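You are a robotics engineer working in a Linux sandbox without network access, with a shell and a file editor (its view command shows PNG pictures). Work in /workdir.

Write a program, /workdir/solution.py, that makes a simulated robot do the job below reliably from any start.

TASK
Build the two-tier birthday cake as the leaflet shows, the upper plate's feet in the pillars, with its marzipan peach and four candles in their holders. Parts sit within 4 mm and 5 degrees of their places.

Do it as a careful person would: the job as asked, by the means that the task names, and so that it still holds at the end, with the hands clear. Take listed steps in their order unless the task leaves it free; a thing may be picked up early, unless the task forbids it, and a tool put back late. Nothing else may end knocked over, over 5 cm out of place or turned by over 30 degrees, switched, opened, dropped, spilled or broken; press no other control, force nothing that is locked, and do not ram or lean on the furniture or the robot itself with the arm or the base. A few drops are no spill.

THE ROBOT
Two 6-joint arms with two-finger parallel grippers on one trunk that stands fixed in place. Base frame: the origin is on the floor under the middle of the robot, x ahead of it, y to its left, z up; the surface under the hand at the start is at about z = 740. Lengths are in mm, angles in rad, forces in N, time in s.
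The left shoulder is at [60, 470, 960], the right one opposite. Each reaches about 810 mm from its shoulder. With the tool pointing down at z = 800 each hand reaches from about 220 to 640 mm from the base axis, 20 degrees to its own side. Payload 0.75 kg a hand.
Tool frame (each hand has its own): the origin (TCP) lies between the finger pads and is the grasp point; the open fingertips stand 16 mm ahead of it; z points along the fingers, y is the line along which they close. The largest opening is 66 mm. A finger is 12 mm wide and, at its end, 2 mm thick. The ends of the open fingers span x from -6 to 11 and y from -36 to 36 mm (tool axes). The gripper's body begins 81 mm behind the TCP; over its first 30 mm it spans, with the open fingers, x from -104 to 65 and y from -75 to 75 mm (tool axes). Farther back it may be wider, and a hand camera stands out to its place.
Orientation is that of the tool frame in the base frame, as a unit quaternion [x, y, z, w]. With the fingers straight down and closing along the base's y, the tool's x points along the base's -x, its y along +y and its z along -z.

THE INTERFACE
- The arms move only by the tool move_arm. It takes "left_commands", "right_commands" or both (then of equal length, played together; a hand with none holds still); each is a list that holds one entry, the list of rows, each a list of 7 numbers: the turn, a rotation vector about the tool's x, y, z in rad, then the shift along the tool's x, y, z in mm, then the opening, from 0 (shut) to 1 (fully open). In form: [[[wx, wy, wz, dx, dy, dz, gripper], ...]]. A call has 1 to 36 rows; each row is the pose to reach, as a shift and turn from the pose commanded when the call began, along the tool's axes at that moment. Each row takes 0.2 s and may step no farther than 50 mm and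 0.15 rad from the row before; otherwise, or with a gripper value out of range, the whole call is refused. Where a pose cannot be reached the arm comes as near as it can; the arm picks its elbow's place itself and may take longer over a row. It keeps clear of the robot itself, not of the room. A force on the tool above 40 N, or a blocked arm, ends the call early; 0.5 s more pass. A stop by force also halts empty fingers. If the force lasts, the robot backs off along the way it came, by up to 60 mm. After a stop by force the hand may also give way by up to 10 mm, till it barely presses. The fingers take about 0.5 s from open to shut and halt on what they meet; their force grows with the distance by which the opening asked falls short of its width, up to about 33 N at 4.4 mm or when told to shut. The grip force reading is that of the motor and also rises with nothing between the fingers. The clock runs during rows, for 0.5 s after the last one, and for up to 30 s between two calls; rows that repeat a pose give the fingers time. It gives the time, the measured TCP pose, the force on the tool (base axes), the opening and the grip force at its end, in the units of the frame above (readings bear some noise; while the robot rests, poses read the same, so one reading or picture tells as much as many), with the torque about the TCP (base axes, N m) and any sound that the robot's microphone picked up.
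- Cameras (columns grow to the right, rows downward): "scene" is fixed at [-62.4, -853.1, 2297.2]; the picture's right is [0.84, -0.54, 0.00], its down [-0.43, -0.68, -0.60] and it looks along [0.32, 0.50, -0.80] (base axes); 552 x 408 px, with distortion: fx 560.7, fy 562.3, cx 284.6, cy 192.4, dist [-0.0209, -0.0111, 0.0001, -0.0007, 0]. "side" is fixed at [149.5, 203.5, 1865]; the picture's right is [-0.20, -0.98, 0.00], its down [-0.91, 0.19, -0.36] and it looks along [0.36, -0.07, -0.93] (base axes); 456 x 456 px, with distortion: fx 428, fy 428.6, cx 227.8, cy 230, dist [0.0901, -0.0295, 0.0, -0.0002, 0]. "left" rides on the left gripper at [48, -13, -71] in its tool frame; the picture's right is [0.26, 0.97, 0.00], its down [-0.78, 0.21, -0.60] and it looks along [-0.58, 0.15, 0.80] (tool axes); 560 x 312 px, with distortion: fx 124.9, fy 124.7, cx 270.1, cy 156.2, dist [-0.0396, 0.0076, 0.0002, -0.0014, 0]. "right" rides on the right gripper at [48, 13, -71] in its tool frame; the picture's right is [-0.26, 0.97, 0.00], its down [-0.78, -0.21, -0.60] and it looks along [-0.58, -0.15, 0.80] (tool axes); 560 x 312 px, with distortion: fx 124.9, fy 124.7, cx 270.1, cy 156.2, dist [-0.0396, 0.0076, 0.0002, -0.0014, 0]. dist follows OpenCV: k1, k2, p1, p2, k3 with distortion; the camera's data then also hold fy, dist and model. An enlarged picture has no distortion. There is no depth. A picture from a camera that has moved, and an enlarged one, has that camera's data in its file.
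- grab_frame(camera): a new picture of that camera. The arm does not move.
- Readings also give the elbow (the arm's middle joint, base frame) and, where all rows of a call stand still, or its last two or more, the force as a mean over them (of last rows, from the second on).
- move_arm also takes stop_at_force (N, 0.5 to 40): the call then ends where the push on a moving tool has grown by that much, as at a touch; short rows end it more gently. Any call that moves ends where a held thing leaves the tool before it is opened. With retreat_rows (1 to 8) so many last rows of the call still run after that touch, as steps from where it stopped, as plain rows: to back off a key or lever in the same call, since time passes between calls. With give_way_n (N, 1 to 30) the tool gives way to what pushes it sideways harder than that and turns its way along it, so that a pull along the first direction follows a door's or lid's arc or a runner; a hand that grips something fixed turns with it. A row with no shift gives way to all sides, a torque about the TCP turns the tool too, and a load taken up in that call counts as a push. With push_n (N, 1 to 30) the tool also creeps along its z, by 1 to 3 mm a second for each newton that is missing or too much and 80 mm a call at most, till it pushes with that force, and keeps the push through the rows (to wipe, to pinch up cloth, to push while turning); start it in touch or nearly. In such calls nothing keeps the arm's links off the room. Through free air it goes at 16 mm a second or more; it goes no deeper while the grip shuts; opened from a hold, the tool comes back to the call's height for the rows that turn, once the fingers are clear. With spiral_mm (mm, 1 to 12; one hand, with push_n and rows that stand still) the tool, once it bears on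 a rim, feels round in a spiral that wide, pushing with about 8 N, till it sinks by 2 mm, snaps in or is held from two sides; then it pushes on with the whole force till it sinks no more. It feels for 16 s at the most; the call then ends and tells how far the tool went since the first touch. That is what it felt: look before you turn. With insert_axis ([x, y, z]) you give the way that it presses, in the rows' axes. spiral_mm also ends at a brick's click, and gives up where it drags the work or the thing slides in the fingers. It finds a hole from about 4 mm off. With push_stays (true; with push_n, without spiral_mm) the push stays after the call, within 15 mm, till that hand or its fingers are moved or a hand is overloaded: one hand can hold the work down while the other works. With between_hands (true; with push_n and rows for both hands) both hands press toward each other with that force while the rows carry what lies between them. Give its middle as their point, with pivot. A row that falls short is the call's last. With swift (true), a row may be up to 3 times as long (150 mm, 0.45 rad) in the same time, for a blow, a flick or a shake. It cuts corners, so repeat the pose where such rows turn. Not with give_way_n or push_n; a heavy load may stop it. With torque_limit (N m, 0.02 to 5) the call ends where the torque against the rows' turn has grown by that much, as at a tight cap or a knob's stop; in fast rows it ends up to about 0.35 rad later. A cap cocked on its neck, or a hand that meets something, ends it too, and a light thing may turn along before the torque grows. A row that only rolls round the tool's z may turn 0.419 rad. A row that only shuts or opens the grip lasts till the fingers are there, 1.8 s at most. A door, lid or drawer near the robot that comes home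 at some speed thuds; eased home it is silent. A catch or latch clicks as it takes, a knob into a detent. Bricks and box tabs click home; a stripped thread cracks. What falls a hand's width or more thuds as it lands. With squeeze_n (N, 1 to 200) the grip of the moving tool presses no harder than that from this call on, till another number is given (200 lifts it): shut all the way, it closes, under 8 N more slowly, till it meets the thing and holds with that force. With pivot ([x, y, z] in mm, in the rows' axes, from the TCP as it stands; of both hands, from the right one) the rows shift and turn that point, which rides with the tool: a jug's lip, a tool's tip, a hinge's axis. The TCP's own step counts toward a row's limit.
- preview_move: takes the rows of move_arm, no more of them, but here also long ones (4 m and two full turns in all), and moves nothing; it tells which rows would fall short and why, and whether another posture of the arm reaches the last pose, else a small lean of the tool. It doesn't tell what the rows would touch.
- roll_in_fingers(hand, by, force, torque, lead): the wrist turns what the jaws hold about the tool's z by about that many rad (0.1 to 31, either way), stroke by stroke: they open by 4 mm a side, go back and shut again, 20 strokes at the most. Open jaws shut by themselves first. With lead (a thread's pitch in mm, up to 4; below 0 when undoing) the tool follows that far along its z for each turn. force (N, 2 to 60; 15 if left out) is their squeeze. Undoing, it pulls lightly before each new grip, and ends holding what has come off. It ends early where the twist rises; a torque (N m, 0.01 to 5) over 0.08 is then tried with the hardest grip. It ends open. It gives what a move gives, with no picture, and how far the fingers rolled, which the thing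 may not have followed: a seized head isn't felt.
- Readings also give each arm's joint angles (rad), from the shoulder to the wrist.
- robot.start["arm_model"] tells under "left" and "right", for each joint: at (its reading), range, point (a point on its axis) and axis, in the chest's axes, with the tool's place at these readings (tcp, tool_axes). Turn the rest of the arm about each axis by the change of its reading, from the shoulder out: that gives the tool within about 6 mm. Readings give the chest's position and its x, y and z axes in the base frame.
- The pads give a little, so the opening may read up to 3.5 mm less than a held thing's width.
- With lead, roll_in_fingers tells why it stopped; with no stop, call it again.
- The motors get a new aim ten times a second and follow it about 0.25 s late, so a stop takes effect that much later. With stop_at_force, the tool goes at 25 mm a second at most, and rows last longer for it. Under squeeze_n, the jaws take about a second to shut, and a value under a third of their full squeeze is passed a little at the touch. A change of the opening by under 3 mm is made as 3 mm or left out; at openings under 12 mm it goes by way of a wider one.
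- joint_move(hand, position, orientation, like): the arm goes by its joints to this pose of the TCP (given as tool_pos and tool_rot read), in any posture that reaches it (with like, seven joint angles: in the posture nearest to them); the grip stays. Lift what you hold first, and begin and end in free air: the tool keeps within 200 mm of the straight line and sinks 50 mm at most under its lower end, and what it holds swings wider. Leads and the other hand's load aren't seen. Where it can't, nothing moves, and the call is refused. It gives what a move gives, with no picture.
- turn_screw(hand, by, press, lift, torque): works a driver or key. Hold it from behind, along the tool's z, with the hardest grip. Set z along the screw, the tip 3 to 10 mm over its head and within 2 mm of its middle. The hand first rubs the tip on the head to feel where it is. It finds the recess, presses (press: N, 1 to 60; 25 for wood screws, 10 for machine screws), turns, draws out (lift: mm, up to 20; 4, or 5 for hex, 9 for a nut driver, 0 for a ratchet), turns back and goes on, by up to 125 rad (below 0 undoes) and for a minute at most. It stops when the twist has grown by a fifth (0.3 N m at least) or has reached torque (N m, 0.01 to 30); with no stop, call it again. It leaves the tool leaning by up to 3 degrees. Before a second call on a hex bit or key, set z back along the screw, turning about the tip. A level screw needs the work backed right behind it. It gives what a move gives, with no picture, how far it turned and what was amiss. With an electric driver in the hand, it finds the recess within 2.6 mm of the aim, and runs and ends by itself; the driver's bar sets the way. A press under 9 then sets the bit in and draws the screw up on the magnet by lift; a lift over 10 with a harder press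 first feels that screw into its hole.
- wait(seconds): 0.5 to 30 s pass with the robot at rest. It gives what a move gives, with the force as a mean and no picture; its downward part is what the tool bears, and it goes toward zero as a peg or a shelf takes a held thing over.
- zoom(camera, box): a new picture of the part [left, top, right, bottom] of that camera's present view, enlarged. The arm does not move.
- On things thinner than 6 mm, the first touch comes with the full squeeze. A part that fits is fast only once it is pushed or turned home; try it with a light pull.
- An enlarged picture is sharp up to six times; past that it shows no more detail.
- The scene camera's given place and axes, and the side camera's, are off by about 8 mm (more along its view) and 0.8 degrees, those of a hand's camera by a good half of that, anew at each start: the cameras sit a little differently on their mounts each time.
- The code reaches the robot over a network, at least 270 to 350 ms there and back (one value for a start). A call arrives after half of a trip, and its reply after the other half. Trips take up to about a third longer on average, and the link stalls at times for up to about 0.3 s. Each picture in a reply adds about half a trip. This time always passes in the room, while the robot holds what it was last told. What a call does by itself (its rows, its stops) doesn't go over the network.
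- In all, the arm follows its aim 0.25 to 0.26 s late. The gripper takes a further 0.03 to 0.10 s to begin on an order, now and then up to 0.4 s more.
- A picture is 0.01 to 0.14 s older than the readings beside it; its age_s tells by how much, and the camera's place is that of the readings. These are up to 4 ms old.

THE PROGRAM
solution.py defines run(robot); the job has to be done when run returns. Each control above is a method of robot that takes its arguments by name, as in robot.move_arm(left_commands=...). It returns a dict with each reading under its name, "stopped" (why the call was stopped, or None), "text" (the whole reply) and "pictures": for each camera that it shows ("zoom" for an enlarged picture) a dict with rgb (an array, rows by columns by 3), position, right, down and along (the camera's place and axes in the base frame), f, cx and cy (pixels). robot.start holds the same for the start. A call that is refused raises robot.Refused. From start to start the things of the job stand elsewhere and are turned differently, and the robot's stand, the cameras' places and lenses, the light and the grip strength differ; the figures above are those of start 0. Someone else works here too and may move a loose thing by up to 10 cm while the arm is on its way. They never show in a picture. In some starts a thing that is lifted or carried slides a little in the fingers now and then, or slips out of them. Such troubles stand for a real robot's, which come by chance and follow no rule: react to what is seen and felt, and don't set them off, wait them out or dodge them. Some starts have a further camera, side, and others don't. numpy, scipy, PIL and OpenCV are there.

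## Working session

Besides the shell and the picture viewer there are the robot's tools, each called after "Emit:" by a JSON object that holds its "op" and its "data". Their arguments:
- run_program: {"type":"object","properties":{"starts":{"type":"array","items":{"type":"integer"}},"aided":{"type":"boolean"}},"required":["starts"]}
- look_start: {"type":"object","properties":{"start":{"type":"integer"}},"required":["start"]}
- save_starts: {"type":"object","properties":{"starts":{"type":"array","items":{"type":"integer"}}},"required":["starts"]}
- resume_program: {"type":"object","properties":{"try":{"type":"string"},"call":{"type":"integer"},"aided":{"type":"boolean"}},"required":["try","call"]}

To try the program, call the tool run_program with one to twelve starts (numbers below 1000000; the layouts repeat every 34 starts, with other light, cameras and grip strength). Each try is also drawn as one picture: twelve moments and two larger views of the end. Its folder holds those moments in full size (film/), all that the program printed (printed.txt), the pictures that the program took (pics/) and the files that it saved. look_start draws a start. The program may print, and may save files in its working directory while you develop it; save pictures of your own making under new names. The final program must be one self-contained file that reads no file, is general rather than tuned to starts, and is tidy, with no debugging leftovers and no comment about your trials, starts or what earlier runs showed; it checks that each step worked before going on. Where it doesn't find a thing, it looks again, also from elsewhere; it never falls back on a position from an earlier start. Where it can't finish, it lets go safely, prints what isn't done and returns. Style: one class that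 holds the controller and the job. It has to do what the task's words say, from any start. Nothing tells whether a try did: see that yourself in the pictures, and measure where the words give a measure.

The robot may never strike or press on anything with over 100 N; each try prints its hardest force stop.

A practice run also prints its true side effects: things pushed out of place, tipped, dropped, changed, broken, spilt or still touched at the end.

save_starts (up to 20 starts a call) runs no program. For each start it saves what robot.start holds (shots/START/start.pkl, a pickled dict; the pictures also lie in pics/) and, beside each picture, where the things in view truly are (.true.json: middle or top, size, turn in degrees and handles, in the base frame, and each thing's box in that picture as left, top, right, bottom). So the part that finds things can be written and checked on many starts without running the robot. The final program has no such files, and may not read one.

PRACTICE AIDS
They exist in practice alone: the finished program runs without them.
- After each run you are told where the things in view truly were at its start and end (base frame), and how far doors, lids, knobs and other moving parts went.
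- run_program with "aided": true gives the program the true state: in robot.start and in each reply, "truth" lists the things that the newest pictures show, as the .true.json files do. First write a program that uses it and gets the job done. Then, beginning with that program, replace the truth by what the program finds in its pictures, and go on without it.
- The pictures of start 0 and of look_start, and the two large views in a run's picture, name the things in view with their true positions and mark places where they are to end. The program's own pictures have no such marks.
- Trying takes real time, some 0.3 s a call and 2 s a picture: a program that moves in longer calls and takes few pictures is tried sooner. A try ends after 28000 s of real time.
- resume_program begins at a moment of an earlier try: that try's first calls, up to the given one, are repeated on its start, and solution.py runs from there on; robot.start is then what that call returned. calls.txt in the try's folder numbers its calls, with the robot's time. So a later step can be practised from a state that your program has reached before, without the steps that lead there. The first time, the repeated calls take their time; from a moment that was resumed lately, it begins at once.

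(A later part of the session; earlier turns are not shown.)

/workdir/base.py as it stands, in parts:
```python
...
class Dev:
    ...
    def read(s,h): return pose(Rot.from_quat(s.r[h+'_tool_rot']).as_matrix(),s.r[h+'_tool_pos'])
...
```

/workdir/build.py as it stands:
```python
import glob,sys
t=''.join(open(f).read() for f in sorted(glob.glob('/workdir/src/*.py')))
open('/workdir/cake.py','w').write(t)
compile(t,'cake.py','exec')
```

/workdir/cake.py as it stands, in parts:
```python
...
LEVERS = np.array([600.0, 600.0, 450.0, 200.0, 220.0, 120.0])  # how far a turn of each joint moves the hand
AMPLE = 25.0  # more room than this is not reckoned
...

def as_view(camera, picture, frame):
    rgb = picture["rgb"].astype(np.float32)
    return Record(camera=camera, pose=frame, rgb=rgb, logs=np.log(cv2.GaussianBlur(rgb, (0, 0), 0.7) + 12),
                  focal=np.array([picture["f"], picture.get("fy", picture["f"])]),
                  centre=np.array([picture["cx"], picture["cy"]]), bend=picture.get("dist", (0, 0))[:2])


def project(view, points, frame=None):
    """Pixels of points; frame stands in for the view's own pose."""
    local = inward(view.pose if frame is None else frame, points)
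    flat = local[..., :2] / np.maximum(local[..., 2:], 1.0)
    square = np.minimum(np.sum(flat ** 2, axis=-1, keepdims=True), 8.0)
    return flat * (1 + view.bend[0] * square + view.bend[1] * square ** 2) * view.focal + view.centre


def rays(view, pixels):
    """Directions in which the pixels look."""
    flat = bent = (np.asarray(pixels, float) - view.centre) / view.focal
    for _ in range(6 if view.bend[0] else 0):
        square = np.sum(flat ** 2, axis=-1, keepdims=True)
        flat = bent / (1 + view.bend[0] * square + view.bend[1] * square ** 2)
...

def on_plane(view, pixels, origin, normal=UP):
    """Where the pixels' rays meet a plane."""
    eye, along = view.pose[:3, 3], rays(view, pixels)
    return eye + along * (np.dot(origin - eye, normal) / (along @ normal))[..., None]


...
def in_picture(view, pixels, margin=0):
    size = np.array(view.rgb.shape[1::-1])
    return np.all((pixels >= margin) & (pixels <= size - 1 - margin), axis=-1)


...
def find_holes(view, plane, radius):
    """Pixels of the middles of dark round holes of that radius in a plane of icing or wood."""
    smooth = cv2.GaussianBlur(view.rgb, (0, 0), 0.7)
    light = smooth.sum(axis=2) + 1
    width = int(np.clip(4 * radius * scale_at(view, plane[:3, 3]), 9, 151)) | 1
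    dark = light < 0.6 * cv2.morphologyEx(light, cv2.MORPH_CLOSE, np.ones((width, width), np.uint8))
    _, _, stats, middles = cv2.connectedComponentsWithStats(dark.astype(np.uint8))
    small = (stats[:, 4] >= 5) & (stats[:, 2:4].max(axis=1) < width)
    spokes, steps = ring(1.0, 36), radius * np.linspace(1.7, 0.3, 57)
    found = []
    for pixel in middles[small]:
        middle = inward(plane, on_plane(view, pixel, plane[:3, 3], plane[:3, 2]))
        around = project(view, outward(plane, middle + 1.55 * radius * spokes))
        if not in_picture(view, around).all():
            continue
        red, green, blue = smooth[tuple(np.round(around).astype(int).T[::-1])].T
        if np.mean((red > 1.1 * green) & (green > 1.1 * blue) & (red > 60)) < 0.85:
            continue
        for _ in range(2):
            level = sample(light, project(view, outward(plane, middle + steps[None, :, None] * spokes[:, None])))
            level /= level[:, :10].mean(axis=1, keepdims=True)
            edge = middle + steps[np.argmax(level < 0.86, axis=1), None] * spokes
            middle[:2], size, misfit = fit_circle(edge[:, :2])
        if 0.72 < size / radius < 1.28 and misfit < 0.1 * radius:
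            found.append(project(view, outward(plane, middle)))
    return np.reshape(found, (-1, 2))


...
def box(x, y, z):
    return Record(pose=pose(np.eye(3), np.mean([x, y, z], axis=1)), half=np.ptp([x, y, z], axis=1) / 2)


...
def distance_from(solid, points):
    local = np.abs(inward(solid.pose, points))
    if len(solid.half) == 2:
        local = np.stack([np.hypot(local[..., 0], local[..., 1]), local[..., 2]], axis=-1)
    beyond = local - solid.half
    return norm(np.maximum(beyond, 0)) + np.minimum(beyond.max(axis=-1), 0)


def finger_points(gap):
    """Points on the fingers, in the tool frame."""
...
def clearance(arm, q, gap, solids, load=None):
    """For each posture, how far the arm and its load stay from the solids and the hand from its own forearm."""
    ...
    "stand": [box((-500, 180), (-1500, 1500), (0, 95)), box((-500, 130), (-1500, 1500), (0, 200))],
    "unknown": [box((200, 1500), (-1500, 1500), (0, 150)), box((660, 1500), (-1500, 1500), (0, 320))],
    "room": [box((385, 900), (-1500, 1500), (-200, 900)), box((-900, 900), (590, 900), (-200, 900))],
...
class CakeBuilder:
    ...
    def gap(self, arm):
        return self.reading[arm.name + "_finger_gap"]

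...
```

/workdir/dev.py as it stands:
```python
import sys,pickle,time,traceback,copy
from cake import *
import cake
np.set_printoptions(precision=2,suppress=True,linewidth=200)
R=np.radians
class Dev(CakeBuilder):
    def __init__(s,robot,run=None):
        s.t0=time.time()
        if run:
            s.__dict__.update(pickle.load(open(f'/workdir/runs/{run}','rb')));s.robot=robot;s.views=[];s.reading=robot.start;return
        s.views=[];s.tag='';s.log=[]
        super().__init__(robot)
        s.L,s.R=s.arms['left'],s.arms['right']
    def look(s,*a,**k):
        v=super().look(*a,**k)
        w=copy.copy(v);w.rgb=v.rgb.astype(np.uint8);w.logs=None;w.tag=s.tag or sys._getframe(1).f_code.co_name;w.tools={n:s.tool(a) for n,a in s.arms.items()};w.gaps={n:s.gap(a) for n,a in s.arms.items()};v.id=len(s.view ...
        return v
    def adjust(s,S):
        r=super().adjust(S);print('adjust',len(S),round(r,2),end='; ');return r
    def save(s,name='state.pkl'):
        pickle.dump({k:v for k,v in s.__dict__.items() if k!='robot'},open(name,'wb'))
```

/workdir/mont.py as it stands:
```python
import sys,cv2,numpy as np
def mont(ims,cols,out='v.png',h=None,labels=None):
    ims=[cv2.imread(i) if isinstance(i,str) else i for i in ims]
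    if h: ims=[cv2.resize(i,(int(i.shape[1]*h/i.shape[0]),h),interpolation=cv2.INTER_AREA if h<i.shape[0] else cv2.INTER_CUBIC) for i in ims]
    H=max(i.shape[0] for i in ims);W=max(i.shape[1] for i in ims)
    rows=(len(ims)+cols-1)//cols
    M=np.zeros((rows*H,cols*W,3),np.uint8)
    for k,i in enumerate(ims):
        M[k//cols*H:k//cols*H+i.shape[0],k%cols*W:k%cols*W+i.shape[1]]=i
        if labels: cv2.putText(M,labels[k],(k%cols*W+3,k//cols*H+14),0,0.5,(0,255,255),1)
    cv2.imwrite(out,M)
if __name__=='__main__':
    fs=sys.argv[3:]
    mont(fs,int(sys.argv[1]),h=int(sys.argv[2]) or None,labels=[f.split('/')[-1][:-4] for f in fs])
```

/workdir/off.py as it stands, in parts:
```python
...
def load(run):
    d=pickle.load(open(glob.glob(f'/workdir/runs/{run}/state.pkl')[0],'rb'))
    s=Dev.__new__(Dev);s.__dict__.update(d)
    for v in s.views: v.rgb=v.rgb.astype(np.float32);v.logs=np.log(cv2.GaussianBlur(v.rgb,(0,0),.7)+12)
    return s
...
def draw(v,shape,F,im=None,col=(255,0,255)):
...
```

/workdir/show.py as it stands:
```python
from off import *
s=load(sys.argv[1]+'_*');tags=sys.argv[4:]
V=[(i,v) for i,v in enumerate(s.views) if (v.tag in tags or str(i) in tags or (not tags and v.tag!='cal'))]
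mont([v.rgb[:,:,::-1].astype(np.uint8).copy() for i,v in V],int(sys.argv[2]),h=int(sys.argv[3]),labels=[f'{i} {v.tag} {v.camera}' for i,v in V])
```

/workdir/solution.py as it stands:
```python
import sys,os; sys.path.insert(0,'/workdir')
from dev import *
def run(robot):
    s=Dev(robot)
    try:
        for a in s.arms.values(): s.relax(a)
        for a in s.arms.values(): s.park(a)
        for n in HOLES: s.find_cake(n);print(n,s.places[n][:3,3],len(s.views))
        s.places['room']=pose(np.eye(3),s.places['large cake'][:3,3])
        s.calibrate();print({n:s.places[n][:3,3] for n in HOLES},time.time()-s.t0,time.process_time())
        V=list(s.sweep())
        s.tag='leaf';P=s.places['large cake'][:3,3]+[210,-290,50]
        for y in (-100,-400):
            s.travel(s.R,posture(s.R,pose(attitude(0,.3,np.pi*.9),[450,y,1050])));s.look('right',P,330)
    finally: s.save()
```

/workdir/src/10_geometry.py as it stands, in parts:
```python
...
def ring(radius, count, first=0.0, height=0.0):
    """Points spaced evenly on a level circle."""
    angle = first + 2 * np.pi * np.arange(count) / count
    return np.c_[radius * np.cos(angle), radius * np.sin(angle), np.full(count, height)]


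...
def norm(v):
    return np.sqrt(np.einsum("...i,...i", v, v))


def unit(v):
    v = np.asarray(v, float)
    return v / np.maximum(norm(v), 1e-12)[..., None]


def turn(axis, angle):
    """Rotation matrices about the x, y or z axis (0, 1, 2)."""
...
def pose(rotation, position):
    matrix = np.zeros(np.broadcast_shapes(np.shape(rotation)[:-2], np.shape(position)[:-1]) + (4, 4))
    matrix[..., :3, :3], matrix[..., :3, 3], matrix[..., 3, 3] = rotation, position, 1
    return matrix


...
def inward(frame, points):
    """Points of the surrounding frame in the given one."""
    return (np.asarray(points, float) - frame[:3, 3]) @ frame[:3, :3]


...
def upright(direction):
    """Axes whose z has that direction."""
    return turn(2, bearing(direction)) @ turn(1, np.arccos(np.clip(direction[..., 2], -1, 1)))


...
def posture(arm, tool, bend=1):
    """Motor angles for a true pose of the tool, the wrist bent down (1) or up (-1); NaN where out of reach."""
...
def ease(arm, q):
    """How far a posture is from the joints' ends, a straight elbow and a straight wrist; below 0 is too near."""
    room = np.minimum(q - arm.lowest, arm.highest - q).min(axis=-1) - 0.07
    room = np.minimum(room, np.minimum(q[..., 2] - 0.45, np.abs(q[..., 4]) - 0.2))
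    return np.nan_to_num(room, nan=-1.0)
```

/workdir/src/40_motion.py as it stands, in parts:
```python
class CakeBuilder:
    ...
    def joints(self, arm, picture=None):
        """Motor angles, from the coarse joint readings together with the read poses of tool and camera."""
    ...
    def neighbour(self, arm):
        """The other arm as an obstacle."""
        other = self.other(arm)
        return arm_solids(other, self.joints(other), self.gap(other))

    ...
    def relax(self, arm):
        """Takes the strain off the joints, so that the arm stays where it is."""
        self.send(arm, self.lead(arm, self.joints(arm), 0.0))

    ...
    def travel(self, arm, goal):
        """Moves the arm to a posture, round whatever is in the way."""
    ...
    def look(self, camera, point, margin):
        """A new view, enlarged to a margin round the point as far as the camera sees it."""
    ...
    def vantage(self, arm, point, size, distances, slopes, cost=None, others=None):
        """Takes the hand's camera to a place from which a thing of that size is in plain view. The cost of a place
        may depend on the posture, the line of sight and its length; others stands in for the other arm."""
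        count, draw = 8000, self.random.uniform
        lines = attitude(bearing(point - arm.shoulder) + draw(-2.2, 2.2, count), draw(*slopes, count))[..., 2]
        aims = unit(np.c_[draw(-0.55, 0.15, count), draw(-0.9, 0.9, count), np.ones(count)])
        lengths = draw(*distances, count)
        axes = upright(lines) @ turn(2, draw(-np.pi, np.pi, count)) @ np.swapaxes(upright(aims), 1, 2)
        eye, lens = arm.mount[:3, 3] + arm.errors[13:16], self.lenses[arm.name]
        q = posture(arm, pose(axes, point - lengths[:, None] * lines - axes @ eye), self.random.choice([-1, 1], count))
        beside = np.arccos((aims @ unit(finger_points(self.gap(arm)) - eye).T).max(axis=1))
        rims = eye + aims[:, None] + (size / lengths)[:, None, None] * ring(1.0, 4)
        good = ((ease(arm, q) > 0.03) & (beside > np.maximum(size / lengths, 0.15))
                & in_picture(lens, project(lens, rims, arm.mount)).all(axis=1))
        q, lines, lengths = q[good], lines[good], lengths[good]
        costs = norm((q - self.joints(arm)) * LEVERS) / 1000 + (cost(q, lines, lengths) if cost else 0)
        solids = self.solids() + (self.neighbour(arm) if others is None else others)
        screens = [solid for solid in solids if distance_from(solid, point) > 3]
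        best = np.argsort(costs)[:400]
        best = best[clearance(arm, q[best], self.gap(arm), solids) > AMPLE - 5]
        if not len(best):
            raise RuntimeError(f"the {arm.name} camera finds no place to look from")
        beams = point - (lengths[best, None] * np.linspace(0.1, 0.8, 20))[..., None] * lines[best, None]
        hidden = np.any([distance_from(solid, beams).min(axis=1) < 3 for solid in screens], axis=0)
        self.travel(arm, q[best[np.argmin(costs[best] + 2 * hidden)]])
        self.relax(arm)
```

Emit:
{"op": "run_program", "data": {"starts": [2,10,18,29]}}

```text
start 2: the program crashed; ended at 38 s after 36 calls; force stops 0; side effects: none; picture: runs/028_start2/film.png
truly, at the start (base frame, mm): cake pillar middle [388.0, 261.0, 803.0], turned -101.0 degrees; cake pillar middle [378.0, 212.0, 803.0], turned -101.0 degrees; cake pillar middle [437.0, 252.0, 803.0], turned -101.0 degrees; cake pillar middle [427.0, 203.0, 803.0], turned -101.0 degrees; small cake middle [485.0, 409.0, 804.0], turned -117.0 degrees; candle holder middle [346.0, -391.0, 748.0], turned -38.0 degrees; birthday candle middle [383.0, -165.0, 776.0], turned -77.0 degrees; candle holder middle [584.0, -203.0, 748.0], turned 17.0 degrees; birthday candle middle [394.0, -209.0, 776.0], turned -77.0 degrees; candle holder middle [559.0, -368.0, 748.0], turned 78.0 degrees; birthday candle middle [404.0, -253.0, 776.0], turned -77.0 degrees; candle holder middle [515.0, -431.0, 748.0], turned 157.0 degrees; birthday candle middle [414.0, -297.0, 776.0], turned -77.0 degrees; marzipan peach middle [482.0, -502.0, 749.0], turned 24.0 degrees; candle block middle [379.0, -256.0, 753.0], turned -77.0 degrees; pillar block middle [407.0, 232.0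, 760.0], turned -101.0 degrees
truly, at the end (base frame, mm): cake pillar middle [388.0, 261.0, 803.0], turned -101.0 degrees; cake pillar middle [378.0, 212.0, 803.0], turned -101.0 degrees; cake pillar middle [437.0, 252.0, 803.0], turned -101.0 degrees; cake pillar middle [427.0, 203.0, 803.0], turned -101.0 degrees; small cake middle [485.0, 409.0, 804.0], turned -117.0 degrees; candle holder middle [346.0, -391.0, 748.0], turned -38.0 degrees; birthday candle middle [383.0, -165.0, 776.0], turned -77.0 degrees; candle holder middle [584.0, -203.0, 748.0], turned 17.0 degrees; birthday candle middle [394.0, -209.0, 776.0], turned -77.0 degrees; candle holder middle [559.0, -368.0, 748.0], turned 78.0 degrees; birthday candle middle [404.0, -253.0, 776.0], turned -77.0 degrees; candle holder middle [515.0, -431.0, 748.0], turned 157.0 degrees; birthday candle middle [414.0, -297.0, 776.0], turned -77.0 degrees; marzipan peach middle [482.0, -502.0, 749.0], turned 24.0 degrees; pillar block middle [407.0, 232.0, 760.0], turned -101.0 degrees; large cake middle [529.0, 30.0, 781.0], turned -90.0 degrees
large cake [542.94  96.54 822.  ] 2
small cake [480.75 401.4  833.  ] 6
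adjust 1 0.11; adjust 2 0.16; adjust 3 0.17; Traceback (most recent call last):
  File "<frozen runpy>", line 203, in _run_module_as_main
  File "<frozen runpy>", line 88, in _run_code
  File "solution.py", line 10, in run
    s.calibrate();print({n:s.places[n][:3,3] for n in HOLES},time.time()-s.t0,time.process_time())
    ~~~~~~~~~~~^^
  File "/workdir/cake.py", line 887, in calibrate
    self.vantage(arm, guess[:3, 3], 0.8 * size, (190 if known else 260, 330), (0.55, 1.5), sameness)
    ~~~~~~~~~~~~^^^^^^^^^^^^^^^^^^^^^^^^^^^^^^^^^^^^^^^^^^^^^^^^^^^^^^^^^^^^^^^^^^^^^^^^^^^^^^^^^^^^
  File "/workdir/cake.py", line 826, in vantage
    raise RuntimeError(f"the {arm.name} camera finds no place to look from")
RuntimeError: the left camera finds no place to look from

start 10: the program crashed; ended at 151 s after 122 calls; force stops 0; side effects: none; picture: runs/028_start10/film.png
truly, at the start (base frame, mm): cake pillar middle [363.0, 294.0, 803.0], turned -92.0 degrees; cake pillar middle [362.0, 244.0, 803.0], turned -92.0 degrees; cake pillar middle [413.0, 292.0, 803.0], turned -92.0 degrees; cake pillar middle [412.0, 242.0, 803.0], turned -92.0 degrees; small cake middle [515.0, 447.0, 804.0], turned -58.0 degrees; candle holder middle [576.0, -192.0, 748.0], turned -8.0 degrees; birthday candle middle [475.0, -122.0, 776.0], turned -85.0 degrees; candle holder middle [369.0, -63.0, 748.0], turned 54.0 degrees; birthday candle middle [479.0, -167.0, 776.0], turned -85.0 degrees; candle holder middle [624.0, -59.0, 748.0], turned -95.0 degrees; birthday candle middle [482.0, -212.0, 776.0], turned -85.0 degrees; candle holder middle [365.0, 60.0, 748.0], turned 160.0 degrees; birthday candle middle [486.0, -257.0, 776.0], turned -85.0 degrees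; marzipan peach middle [655.0, -159.0, 761.0], turned 167.0 degrees; pillar block middle [388.0, 268.0, 760.0], turned -92.0 degrees; peach wedge middle [473.0, -705.0, 751.0], turned 0.0 degrees
truly, at the end (base frame, mm): cake pillar middle [363.0, 294.0, 803.0], turned -92.0 degrees; cake pillar middle [362.0, 244.0, 803.0], turned -92.0 degrees; cake pillar middle [413.0, 292.0, 803.0], turned -92.0 degrees; cake pillar middle [412.0, 242.0, 803.0], turned -92.0 degrees; small cake middle [515.0, 447.0, 804.0], turned -58.0 degrees; candle holder middle [576.0, -192.0, 748.0], turned -8.0 degrees; birthday candle middle [475.0, -122.0, 776.0], turned -85.0 degrees; candle holder middle [369.0, -63.0, 748.0], turned 54.0 degrees; birthday candle middle [479.0, -167.0, 776.0], turned -85.0 degrees; candle holder middle [624.0, -59.0, 748.0], turned -95.0 degrees; birthday candle middle [482.0, -212.0, 776.0], turned -85.0 degrees; candle holder middle [365.0, 60.0, 748.0], turned 160.0 degrees; birthday candle middle [486.0, -257.0, 776.0], turned -85.0 degrees; marzipan peach middle [654.0, -160.0, 761.0], turned 166.0 degrees; large cake middle [529.0, 80.0, 781.0], turned -90.0 degrees; candle block middle [457.0, -211.0, 753.0], turned -85.0 degrees
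large cake [544.34  96.53 822.  ] 2
small cake [531.92 465.15 833.  ] 4
adjust 1 0.08; adjust 2 0.23; adjust 3 0.38; adjust 8 0.47; adjust 9 0.49; adjust 10 0.51; Traceback (most recent call last):
  File "<frozen runpy>", line 203, in _run_module_as_main
  File "<frozen runpy>", line 88, in _run_code
  File "solution.py", line 10, in run
    s.calibrate();print({n:s.places[n][:3,3] for n in HOLES},time.time()-s.t0,time.process_time())
    ~~~~~~~~~~~^^
  File "/workdir/cake.py", line 896, in calibrate
    raise RuntimeError(f"the {arm.name} camera saw the cakes too seldom")
RuntimeError: the right camera saw the cakes too seldom

start 18: the program crashed; ended at 116 s after 94 calls; force stops 0; side effects: none; picture: runs/028_start18/film.png
truly, at the start (base frame, mm): cake pillar middle [476.0, 265.0, 803.0], turned -79.0 degrees; cake pillar middle [485.0, 216.0, 803.0], turned -79.0 degrees; cake pillar middle [525.0, 275.0, 803.0], turned -79.0 degrees; cake pillar middle [534.0, 225.0, 803.0], turned -79.0 degrees; small cake middle [714.0, 342.0, 804.0], turned -71.0 degrees; candle holder middle [471.0, -218.0, 748.0], turned -23.0 degrees; birthday candle middle [553.0, -184.0, 776.0], turned -95.0 degrees; candle holder middle [676.0, -147.0, 748.0], turned 176.0 degrees; birthday candle middle [549.0, -229.0, 776.0], turned -95.0 degrees; candle holder middle [409.0, -179.0, 748.0], turned -90.0 degrees; birthday candle middle [546.0, -274.0, 776.0], turned -95.0 degrees; candle holder middle [421.0, -120.0, 748.0], turned 31.0 degrees; birthday candle middle [542.0, -319.0, 776.0], turned -95.0 degrees; marzipan peach middle [714.0, -227.0, 753.0], turned -118.0 degrees; candle block middle [521.0, -269.0, 753.0], turned -95.0 degrees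; pillar block middle [505.0, 245.0, 760.0], turned -79.0 degrees
truly, at the end (base frame, mm): cake pillar middle [476.0, 265.0, 803.0], turned -79.0 degrees; cake pillar middle [485.0, 216.0, 803.0], turned -79.0 degrees; cake pillar middle [525.0, 275.0, 803.0], turned -79.0 degrees; cake pillar middle [534.0, 225.0, 803.0], turned -79.0 degrees; small cake middle [714.0, 342.0, 804.0], turned -71.0 degrees; candle holder middle [471.0, -218.0, 748.0], turned -23.0 degrees; birthday candle middle [553.0, -184.0, 776.0], turned -95.0 degrees; candle holder middle [676.0, -147.0, 748.0], turned 176.0 degrees; birthday candle middle [549.0, -229.0, 776.0], turned -95.0 degrees; candle holder middle [409.0, -179.0, 748.0], turned -90.0 degrees; birthday candle middle [546.0, -274.0, 776.0], turned -95.0 degrees; candle holder middle [421.0, -120.0, 748.0], turned 31.0 degrees; birthday candle middle [542.0, -319.0, 776.0], turned -95.0 degrees; marzipan peach middle [714.0, -227.0, 753.0], turned -118.0 degrees; large cake middle [579.0, 30.0, 781.0], turned -90.0 degrees; pillar block middle [505.0, 245.0, 760.0], turned -79.0 degrees
large cake [569.95  43.41 822.  ] 2
small cake [701.49 358.47 833.  ] 4
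adjust 1 0.12; adjust 2 0.24; adjust 3 0.27; adjust 8 0.33; adjust 9 0.46; adjust 10 0.47; adjust 12 0.97; adjust 13 0.94; Traceback (most recent call last):
  File "<frozen runpy>", line 203, in _run_module_as_main
  File "<frozen runpy>", line 88, in _run_code
  File "solution.py", line 10, in run
    s.calibrate();print({n:s.places[n][:3,3] for n in HOLES},time.time()-s.t0,time.process_time())
    ~~~~~~~~~~~^^
  File "/workdir/cake.py", line 887, in calibrate
    self.vantage(arm, guess[:3, 3], 0.8 * size, (190 if known else 260, 330), (0.55, 1.5), sameness)
    ~~~~~~~~~~~~^^^^^^^^^^^^^^^^^^^^^^^^^^^^^^^^^^^^^^^^^^^^^^^^^^^^^^^^^^^^^^^^^^^^^^^^^^^^^^^^^^^^
  File "/workdir/cake.py", line 826, in vantage
    raise RuntimeError(f"the {arm.name} camera finds no place to look from")
RuntimeError: the right camera finds no place to look from

start 29: the program crashed; ended at 20 s after 18 calls; force stops 0; side effects: none; picture: runs/028_start29/film.png
truly, at the start (base frame, mm): cake pillar middle [438.0, 316.0, 803.0], turned -108.0 degrees; cake pillar middle [422.0, 268.0, 803.0], turned -108.0 degrees; cake pillar middle [485.0, 300.0, 803.0], turned -108.0 degrees; cake pillar middle [470.0, 253.0, 803.0], turned -108.0 degrees; small cake middle [566.0, 465.0, 804.0], turned -113.0 degrees; candle holder middle [416.0, -358.0, 748.0], turned 127.0 degrees; birthday candle middle [520.0, -157.0, 776.0], turned -89.0 degrees; candle holder middle [465.0, -369.0, 747.0], turned -71.0 degrees; birthday candle middle [520.0, -202.0, 776.0], turned -89.0 degrees; candle holder middle [366.0, 28.0, 748.0], turned 70.0 degrees; birthday candle middle [521.0, -247.0, 776.0], turned -89.0 degrees; candle holder middle [384.0, -303.0, 748.0], turned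 -47.0 degrees; birthday candle middle [521.0, -292.0, 776.0], turned -89.0 degrees; marzipan peach middle [598.0, -393.0, 749.0], turned 129.0 degrees; candle block middle [496.0, -245.0, 753.0], turned -89.0 degrees; pillar block middle [454.0, 284.0, 760.0], turned -108.0 degrees
truly, at the end (base frame, mm): cake pillar middle [438.0, 316.0, 803.0], turned -108.0 degrees; cake pillar middle [422.0, 268.0, 803.0], turned -108.0 degrees; cake pillar middle [485.0, 300.0, 803.0], turned -108.0 degrees; cake pillar middle [470.0, 253.0, 803.0], turned -108.0 degrees; small cake middle [566.0, 465.0, 804.0], turned -113.0 degrees; candle holder middle [416.0, -358.0, 748.0], turned 127.0 degrees; birthday candle middle [520.0, -157.0, 776.0], turned -89.0 degrees; candle holder middle [465.0, -369.0, 747.0], turned -71.0 degrees; birthday candle middle [520.0, -202.0, 776.0], turned -89.0 degrees; candle holder middle [366.0, 28.0, 748.0], turned 70.0 degrees; birthday candle middle [521.0, -247.0, 776.0], turned -89.0 degrees; candle holder middle [384.0, -303.0, 748.0], turned -47.0 degrees; birthday candle middle [521.0, -292.0, 776.0], turned -89.0 degrees; marzipan peach middle [598.0, -393.0, 749.0], turned 129.0 degrees; pillar block middle [454.0, 284.0, 760.0], turned -108.0 degrees; large cake middle [529.0, 80.0, 781.0], turned -90.0 degrees
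large cake [547.75 125.06 822.  ] 2
small cake [589.55 520.69 833.  ] 4
adjust 1 0.11; Traceback (most recent call last):
  File "<frozen runpy>", line 203, in _run_module_as_main
  File "<frozen runpy>", line 88, in _run_code
  File "solution.py", line 10, in run
    s.calibrate();print({n:s.places[n][:3,3] for n in HOLES},time.time()-s.t0,time.process_time())
    ~~~~~~~~~~~^^
  File "/workdir/cake.py", line 887, in calibrate
    self.vantage(arm, guess[:3, 3], 0.8 * size, (190 if known else 260, 330), (0.55, 1.5), sameness)
    ~~~~~~~~~~~~^^^^^^^^^^^^^^^^^^^^^^^^^^^^^^^^^^^^^^^^^^^^^^^^^^^^^^^^^^^^^^^^^^^^^^^^^^^^^^^^^^^^
  File "/workdir/cake.py", line 826, in vantage
    raise RuntimeError(f"the {arm.name} camera finds no place to look from")
RuntimeError: the left camera finds no place to look from
```

```bash
cd /workdir && sed -i "s/load(sys.argv\[1\]+'_\*')/load(sys.argv[1] if 'start' in sys.argv[1] else sys.argv[1]+'_*')/" show.py && python3 show.py 028_start10 6 180
```

```text
(no output)
```

View /workdir/v.png

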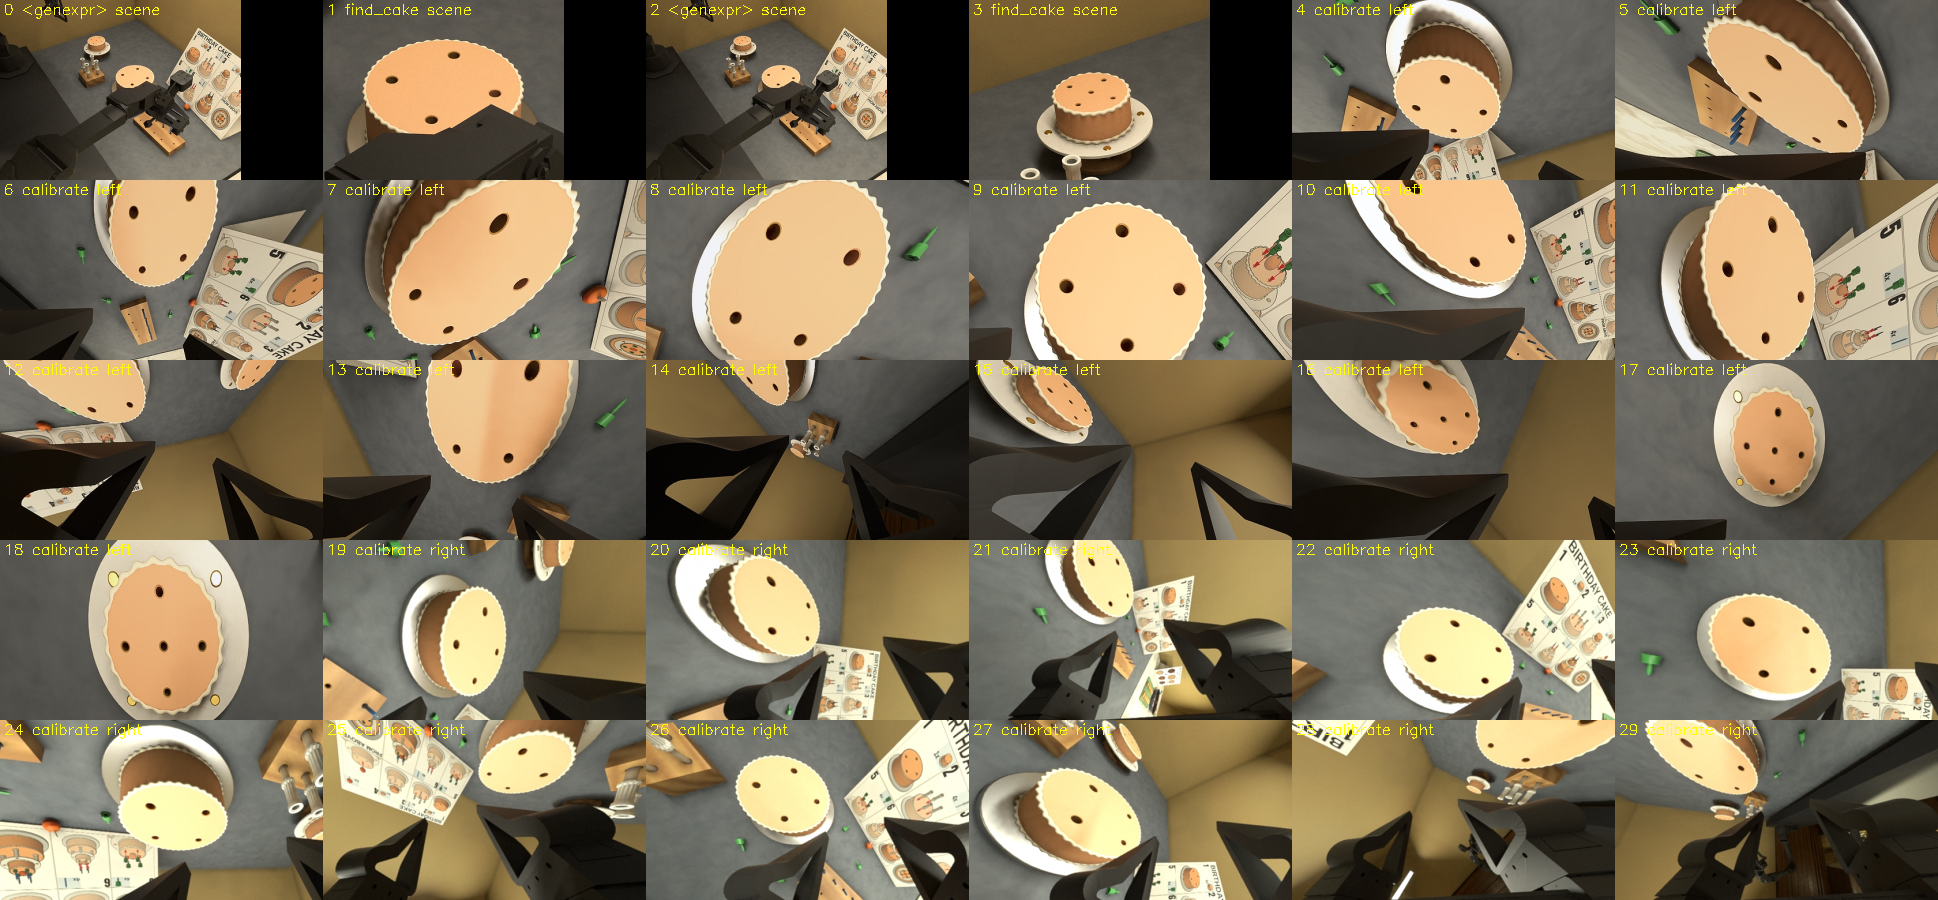

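```bash
cd /workdir && cat > ed.py <<'EOF'
import glob
def sub(a,b,n=1):
    hits=[f for f in sorted(glob.glob('/workdir/src/*.py')) if a in open(f).read()]
    assert len(hits)>=1,('missing',a[:80])
    tot=sum(open(f).read().count(a) for f in hits)
    assert n==0 or tot==n,('count',tot,a[:80])
    for f in hits: t=open(f).read();open(f,'w').write(t.replace(a,b))
def between(a,z,b):
    f=[f for f in sorted(glob.glob('/workdir/src/*.py')) if a in open(f).read()];assert len(f)==1,(a,f)
    t=open(f[0]).read();i=t.index(a);j=t.index(z,i+len(a)) if z else len(t);open(f[0],'w').write(t[:i]+b+t[j:])
EOF
python3 - <<'EOF'
from ed import *
between('def as_view','def on_plane','''def as_view(camera, picture, frame):
    rgb = cv2.GaussianBlur(picture["rgb"].astype(np.float32), (0, 0), 0.7)
    return Record(camera=camera, pose=frame, rgb=rgb, logs=np.log(rgb + 12),
                  focal=np.array([picture["f"], picture.get("fy", picture["f"])]),
                  centre=np.array([picture["cx"], picture["cy"]]))


def project(view, points, frame=None):
    """Pixels of points; frame stands in for the view's own pose."""
    local = inward(view.pose if frame is None else frame, points)
    return local[..., :2] / np.maximum(local[..., 2:], 1.0) * view.focal + view.centre


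def rays(view, pixels):
    """Directions in which the pixels look."""
    flat = (np.asarray(pixels, float) - view.centre) / view.focal
    return unit(np.concatenate([flat, np.ones_like(flat[..., :1])], axis=-1)) @ view.pose[:3, :3].T


''')
sub('''    smooth = cv2.GaussianBlur(view.rgb, (0, 0), 0.7)
    light = smooth.sum(axis=2) + 1''','''    light = view.rgb.sum(axis=2) + 1''')
sub("red, green, blue = smooth[","red, green, blue = view.rgb[")
sub("(red > 1.1 * green) & (green > 1.1 * blue) & (red > 60)","(red > 0.95 * green) & (red > 1.1 * blue) & (red > 60)")
between("        aims = unit(np.c_[draw","    # -----------XXX" and None,'''        aims = unit(np.c_[draw(-0.55, 0.05, count), draw(-0.7, 0.7, count) - 0.15 * arm.side, np.ones(count)])
        lengths = draw(*distances, count)
        axes = upright(lines) @ turn(2, draw(-np.pi, np.pi, count)) @ np.swapaxes(upright(aims), 1, 2)
        eye, lens = arm.mount[:3, 3] + arm.errors[13:16], self.lenses[arm.name]
        q = posture(arm, pose(axes, point - lengths[:, None] * lines - axes @ eye), self.random.choice([-1, 1], count))
        beside = np.arccos((aims @ unit(finger_points(self.gap(arm)) - eye).T).max(axis=1))
        rims = eye + aims[:, None] + (size / lengths)[:, None, None] * ring(1.0, 8)
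        good = ((ease(arm, q) > 0.03) & (beside > np.maximum(size / lengths, 0.15))
                & in_picture(lens, project(lens, rims, arm.mount), 8).all(axis=1))
        q, lines, lengths = q[good], lines[good], lengths[good]
        costs = norm((q - self.joints(arm)) * LEVERS) / 1000 + (cost(q, lines, lengths) if cost else 0)
        solids = self.solids() + (self.neighbour(arm) if others is None else others)
        beams = point - (lengths[:, None] * np.linspace(0.1, 0.8, 20))[..., None] * lines[:, None]
        costs += 2 * np.any([distance_from(solid, beams).min(axis=1) < 3
                             for solid in solids if distance_from(solid, point) > 3], axis=0)
        for batch in np.array_split(q[np.argsort(costs)], 12):
            free = batch[clearance(arm, batch, self.gap(arm), solids) > AMPLE - 5]
            if len(free):
                self.travel(arm, free[0])
                self.relax(arm)
                return
        raise RuntimeError(f"the {arm.name} camera finds no place to look from")

''')
sub("count, draw = 8000,","count, draw = 12000,")
sub('''box((660, 1500), (-1500, 1500), (0, 320))],''','''box((680, 1500), (-1500, 150), (0, 300)),
                box((-500, 1500), (620, 1500), (0, 900))],''')
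sub("(190 if known else 260, 330), (0.55, 1.5)","(170 if known else 260, 340), (0.6, 1.5)")
sub("0.8 * size, (170","size, (170")
EOF
python3 build.py; sed -i 's/v.logs=np.log(cv2.GaussianBlur(v.rgb,(0,0),.7)+12)/v.logs=np.log(v.rgb+12.5)/' off.py
python3 - <<'EOF'
t=open('/workdir/solution.py').read()
t=t.replace("        s.places['room']=pose(np.eye(3),s.places['large cake'][:3,3])\n","")
open('/workdir/solution.py','w').write(t)
EOF
```

```text
(no output)
```

Emit:
{"op": "run_program", "data": {"starts": [10,18,7]}}

```text
start 10: the program crashed; ended at 103 s after 83 calls; force stops 0; side effects: none; picture: runs/029_start10/film.png
truly, at the start (base frame, mm): cake pillar middle [363.0, 294.0, 803.0], turned -92.0 degrees; cake pillar middle [362.0, 244.0, 803.0], turned -92.0 degrees; cake pillar middle [413.0, 292.0, 803.0], turned -92.0 degrees; cake pillar middle [412.0, 242.0, 803.0], turned -92.0 degrees; small cake middle [515.0, 447.0, 804.0], turned -58.0 degrees; candle holder middle [576.0, -192.0, 748.0], turned -8.0 degrees; birthday candle middle [475.0, -122.0, 776.0], turned -85.0 degrees; candle holder middle [369.0, -63.0, 748.0], turned 54.0 degrees; birthday candle middle [479.0, -167.0, 776.0], turned -85.0 degrees; candle holder middle [624.0, -59.0, 748.0], turned -95.0 degrees; birthday candle middle [482.0, -212.0, 776.0], turned -85.0 degrees; candle holder middle [365.0, 60.0, 748.0], turned 160.0 degrees; birthday candle middle [486.0, -257.0, 776.0], turned -85.0 degrees; marzipan peach middle [655.0, -159.0, 761.0], turned 167.0 degrees; pillar block middle [388.0, 268.0, 760.0], turned -92.0 degrees; peach wedge middle [473.0, -705.0, 751.0], turned 0.0 degrees
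truly, at the end (base frame, mm): cake pillar middle [363.0, 294.0, 803.0], turned -92.0 degrees; cake pillar middle [362.0, 244.0, 803.0], turned -92.0 degrees; cake pillar middle [413.0, 292.0, 803.0], turned -92.0 degrees; cake pillar middle [412.0, 242.0, 803.0], turned -92.0 degrees; small cake middle [515.0, 447.0, 804.0], turned -58.0 degrees; candle holder middle [576.0, -192.0, 748.0], turned -8.0 degrees; birthday candle middle [475.0, -122.0, 776.0], turned -85.0 degrees; candle holder middle [369.0, -63.0, 748.0], turned 54.0 degrees; birthday candle middle [479.0, -167.0, 776.0], turned -85.0 degrees; candle holder middle [624.0, -59.0, 748.0], turned -95.0 degrees; birthday candle middle [482.0, -212.0, 776.0], turned -85.0 degrees; candle holder middle [365.0, 60.0, 748.0], turned 160.0 degrees; birthday candle middle [486.0, -257.0, 776.0], turned -85.0 degrees; marzipan peach middle [654.0, -159.0, 761.0], turned 167.0 degrees; candle block middle [457.0, -211.0, 753.0], turned -85.0 degrees; large cake middle [529.0, 80.0, 781.0], turned -90.0 degrees
large cake [544.29  96.6  822.  ] 2
small cake [531.88 465.05 833.  ] 4
adjust 1 0.04; adjust 2 0.38; adjust 3 0.37; adjust 8 0.39; adjust 9 0.41; adjust 10 0.44; adjust 12 0.45; Traceback (most recent call last):
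  File "<frozen runpy>", line 203, in _run_module_as_main
  File "<frozen runpy>", line 88, in _run_code
  File "solution.py", line 9, in run
    s.calibrate();print({n:s.places[n][:3,3] for n in HOLES},time.time()-s.t0,time.process_time())
    ~~~~~~~~~~~^^
  File "/workdir/cake.py", line 883, in calibrate
    self.vantage(arm, guess[:3, 3], size, (170 if known else 260, 340), (0.6, 1.5), sameness)
    ~~~~~~~~~~~~^^^^^^^^^^^^^^^^^^^^^^^^^^^^^^^^^^^^^^^^^^^^^^^^^^^^^^^^^^^^^^^^^^^^^^^^^^^^^
  File "/workdir/cake.py", line 826, in vantage
    raise RuntimeError(f"the {arm.name} camera finds no place to look from")
RuntimeError: the right camera finds no place to look from

start 18: the program crashed; ended at 25 s after 22 calls; force stops 0; side effects: none; picture: runs/029_start18/film.png
truly, at the start (base frame, mm): cake pillar middle [476.0, 265.0, 803.0], turned -79.0 degrees; cake pillar middle [485.0, 216.0, 803.0], turned -79.0 degrees; cake pillar middle [525.0, 275.0, 803.0], turned -79.0 degrees; cake pillar middle [534.0, 225.0, 803.0], turned -79.0 degrees; small cake middle [714.0, 342.0, 804.0], turned -71.0 degrees; candle holder middle [471.0, -218.0, 748.0], turned -23.0 degrees; birthday candle middle [553.0, -184.0, 776.0], turned -95.0 degrees; candle holder middle [676.0, -147.0, 748.0], turned 176.0 degrees; birthday candle middle [549.0, -229.0, 776.0], turned -95.0 degrees; candle holder middle [409.0, -179.0, 748.0], turned -90.0 degrees; birthday candle middle [546.0, -274.0, 776.0], turned -95.0 degrees; candle holder middle [421.0, -120.0, 748.0], turned 31.0 degrees; birthday candle middle [542.0, -319.0, 776.0], turned -95.0 degrees; marzipan peach middle [714.0, -227.0, 753.0], turned -118.0 degrees; candle block middle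 [521.0, -269.0, 753.0], turned -95.0 degrees; pillar block middle [505.0, 245.0, 760.0], turned -79.0 degrees
truly, at the end (base frame, mm): cake pillar middle [476.0, 265.0, 803.0], turned -79.0 degrees; cake pillar middle [485.0, 216.0, 803.0], turned -79.0 degrees; cake pillar middle [525.0, 275.0, 803.0], turned -79.0 degrees; cake pillar middle [534.0, 225.0, 803.0], turned -79.0 degrees; small cake middle [714.0, 342.0, 804.0], turned -71.0 degrees; candle holder middle [471.0, -218.0, 748.0], turned -23.0 degrees; birthday candle middle [553.0, -184.0, 776.0], turned -95.0 degrees; candle holder middle [676.0, -147.0, 748.0], turned 176.0 degrees; birthday candle middle [549.0, -229.0, 776.0], turned -95.0 degrees; candle holder middle [409.0, -179.0, 748.0], turned -90.0 degrees; birthday candle middle [546.0, -274.0, 776.0], turned -95.0 degrees; candle holder middle [421.0, -120.0, 748.0], turned 31.0 degrees; birthday candle middle [542.0, -319.0, 776.0], turned -95.0 degrees; marzipan peach middle [714.0, -227.0, 753.0], turned -118.0 degrees; large cake middle [579.0, 30.0, 781.0], turned -90.0 degrees; pillar block middle [505.0, 245.0, 760.0], turned -79.0 degrees
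large cake [570.24  43.08 822.  ] 2
small cake [701.36 358.37 833.  ] 4
adjust 1 0.07; adjust 2 0.27; Traceback (most recent call last):
  File "<frozen runpy>", line 203, in _run_module_as_main
  File "<frozen runpy>", line 88, in _run_code
  File "solution.py", line 9, in run
    s.calibrate();print({n:s.places[n][:3,3] for n in HOLES},time.time()-s.t0,time.process_time())
    ~~~~~~~~~~~^^
  File "/workdir/cake.py", line 883, in calibrate
    self.vantage(arm, guess[:3, 3], size, (170 if known else 260, 340), (0.6, 1.5), sameness)
    ~~~~~~~~~~~~^^^^^^^^^^^^^^^^^^^^^^^^^^^^^^^^^^^^^^^^^^^^^^^^^^^^^^^^^^^^^^^^^^^^^^^^^^^^^
  File "/workdir/cake.py", line 826, in vantage
    raise RuntimeError(f"the {arm.name} camera finds no place to look from")
RuntimeError: the left camera finds no place to look from

start 7: the program crashed; ended at 35 s after 34 calls; force stops 0; side effects: none; picture: runs/029_start7/film.png
truly, at the start (base frame, mm): cake pillar middle [520.0, 250.0, 803.0], turned -88.0 degrees; cake pillar middle [521.0, 200.0, 803.0], turned -88.0 degrees; cake pillar middle [570.0, 252.0, 803.0], turned -88.0 degrees; cake pillar middle [571.0, 202.0, 803.0], turned -88.0 degrees; small cake middle [629.0, 400.0, 804.0], turned -128.0 degrees; candle holder middle [434.0, -16.0, 748.0], turned 12.0 degrees; birthday candle middle [625.0, -156.0, 776.0], turned -106.0 degrees; candle holder middle [404.0, -103.0, 748.0], turned -66.0 degrees; birthday candle middle [612.0, -199.0, 776.0], turned -106.0 degrees; candle holder middle [559.0, -119.0, 763.0], turned -50.0 degrees; birthday candle middle [599.0, -242.0, 776.0], turned -106.0 degrees; candle holder middle [575.0, -428.0, 748.0], turned 132.0 degrees; birthday candle middle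 [587.0, -286.0, 776.0], turned -106.0 degrees; marzipan peach middle [468.0, -389.0, 749.0], turned 12.0 degrees; pillar block middle [546.0, 226.0, 760.0], turned -88.0 degrees; large cake middle [579.0, 30.0, 781.0], turned -90.0 degrees
truly, at the end (base frame, mm): cake pillar middle [520.0, 250.0, 803.0], turned -88.0 degrees; cake pillar middle [521.0, 200.0, 803.0], turned -88.0 degrees; cake pillar middle [570.0, 252.0, 803.0], turned -88.0 degrees; cake pillar middle [571.0, 202.0, 803.0], turned -88.0 degrees; small cake middle [629.0, 400.0, 804.0], turned -128.0 degrees; candle holder middle [434.0, -16.0, 748.0], turned 12.0 degrees; candle holder middle [404.0, -103.0, 748.0], turned -66.0 degrees; birthday candle middle [612.0, -199.0, 776.0], turned -106.0 degrees; candle holder middle [559.0, -119.0, 763.0], turned -50.0 degrees; birthday candle middle [599.0, -242.0, 776.0], turned -106.0 degrees; candle holder middle [575.0, -428.0, 748.0], turned 132.0 degrees; birthday candle middle [587.0, -286.0, 776.0], turned -106.0 degrees; marzipan peach middle [468.0, -389.0, 749.0], turned 12.0 degrees; pillar block middle [546.0, 226.0, 760.0], turned -88.0 degrees; large cake middle [579.0, 30.0, 781.0], turned -90.0 degrees; wooden riser middle [629.0, 400.0, 762.0], turned -128.0 degrees
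large cake [574.48  34.24 822.  ] 4
small cake [628.02 404.56 833.  ] 8
adjust 1 0.06; adjust 2 0.23; adjust 3 0.19; Traceback (most recent call last):
  File "<frozen runpy>", line 203, in _run_module_as_main
  File "<frozen runpy>", line 88, in _run_code
  File "solution.py", line 9, in run
    s.calibrate();print({n:s.places[n][:3,3] for n in HOLES},time.time()-s.t0,time.process_time())
    ~~~~~~~~~~~^^
  File "/workdir/cake.py", line 883, in calibrate
    self.vantage(arm, guess[:3, 3], size, (170 if known else 260, 340), (0.6, 1.5), sameness)
    ~~~~~~~~~~~~^^^^^^^^^^^^^^^^^^^^^^^^^^^^^^^^^^^^^^^^^^^^^^^^^^^^^^^^^^^^^^^^^^^^^^^^^^^^^
  File "/workdir/cake.py", line 826, in vantage
    raise RuntimeError(f"the {arm.name} camera finds no place to look from")
RuntimeError: the left camera finds no place to look from
```

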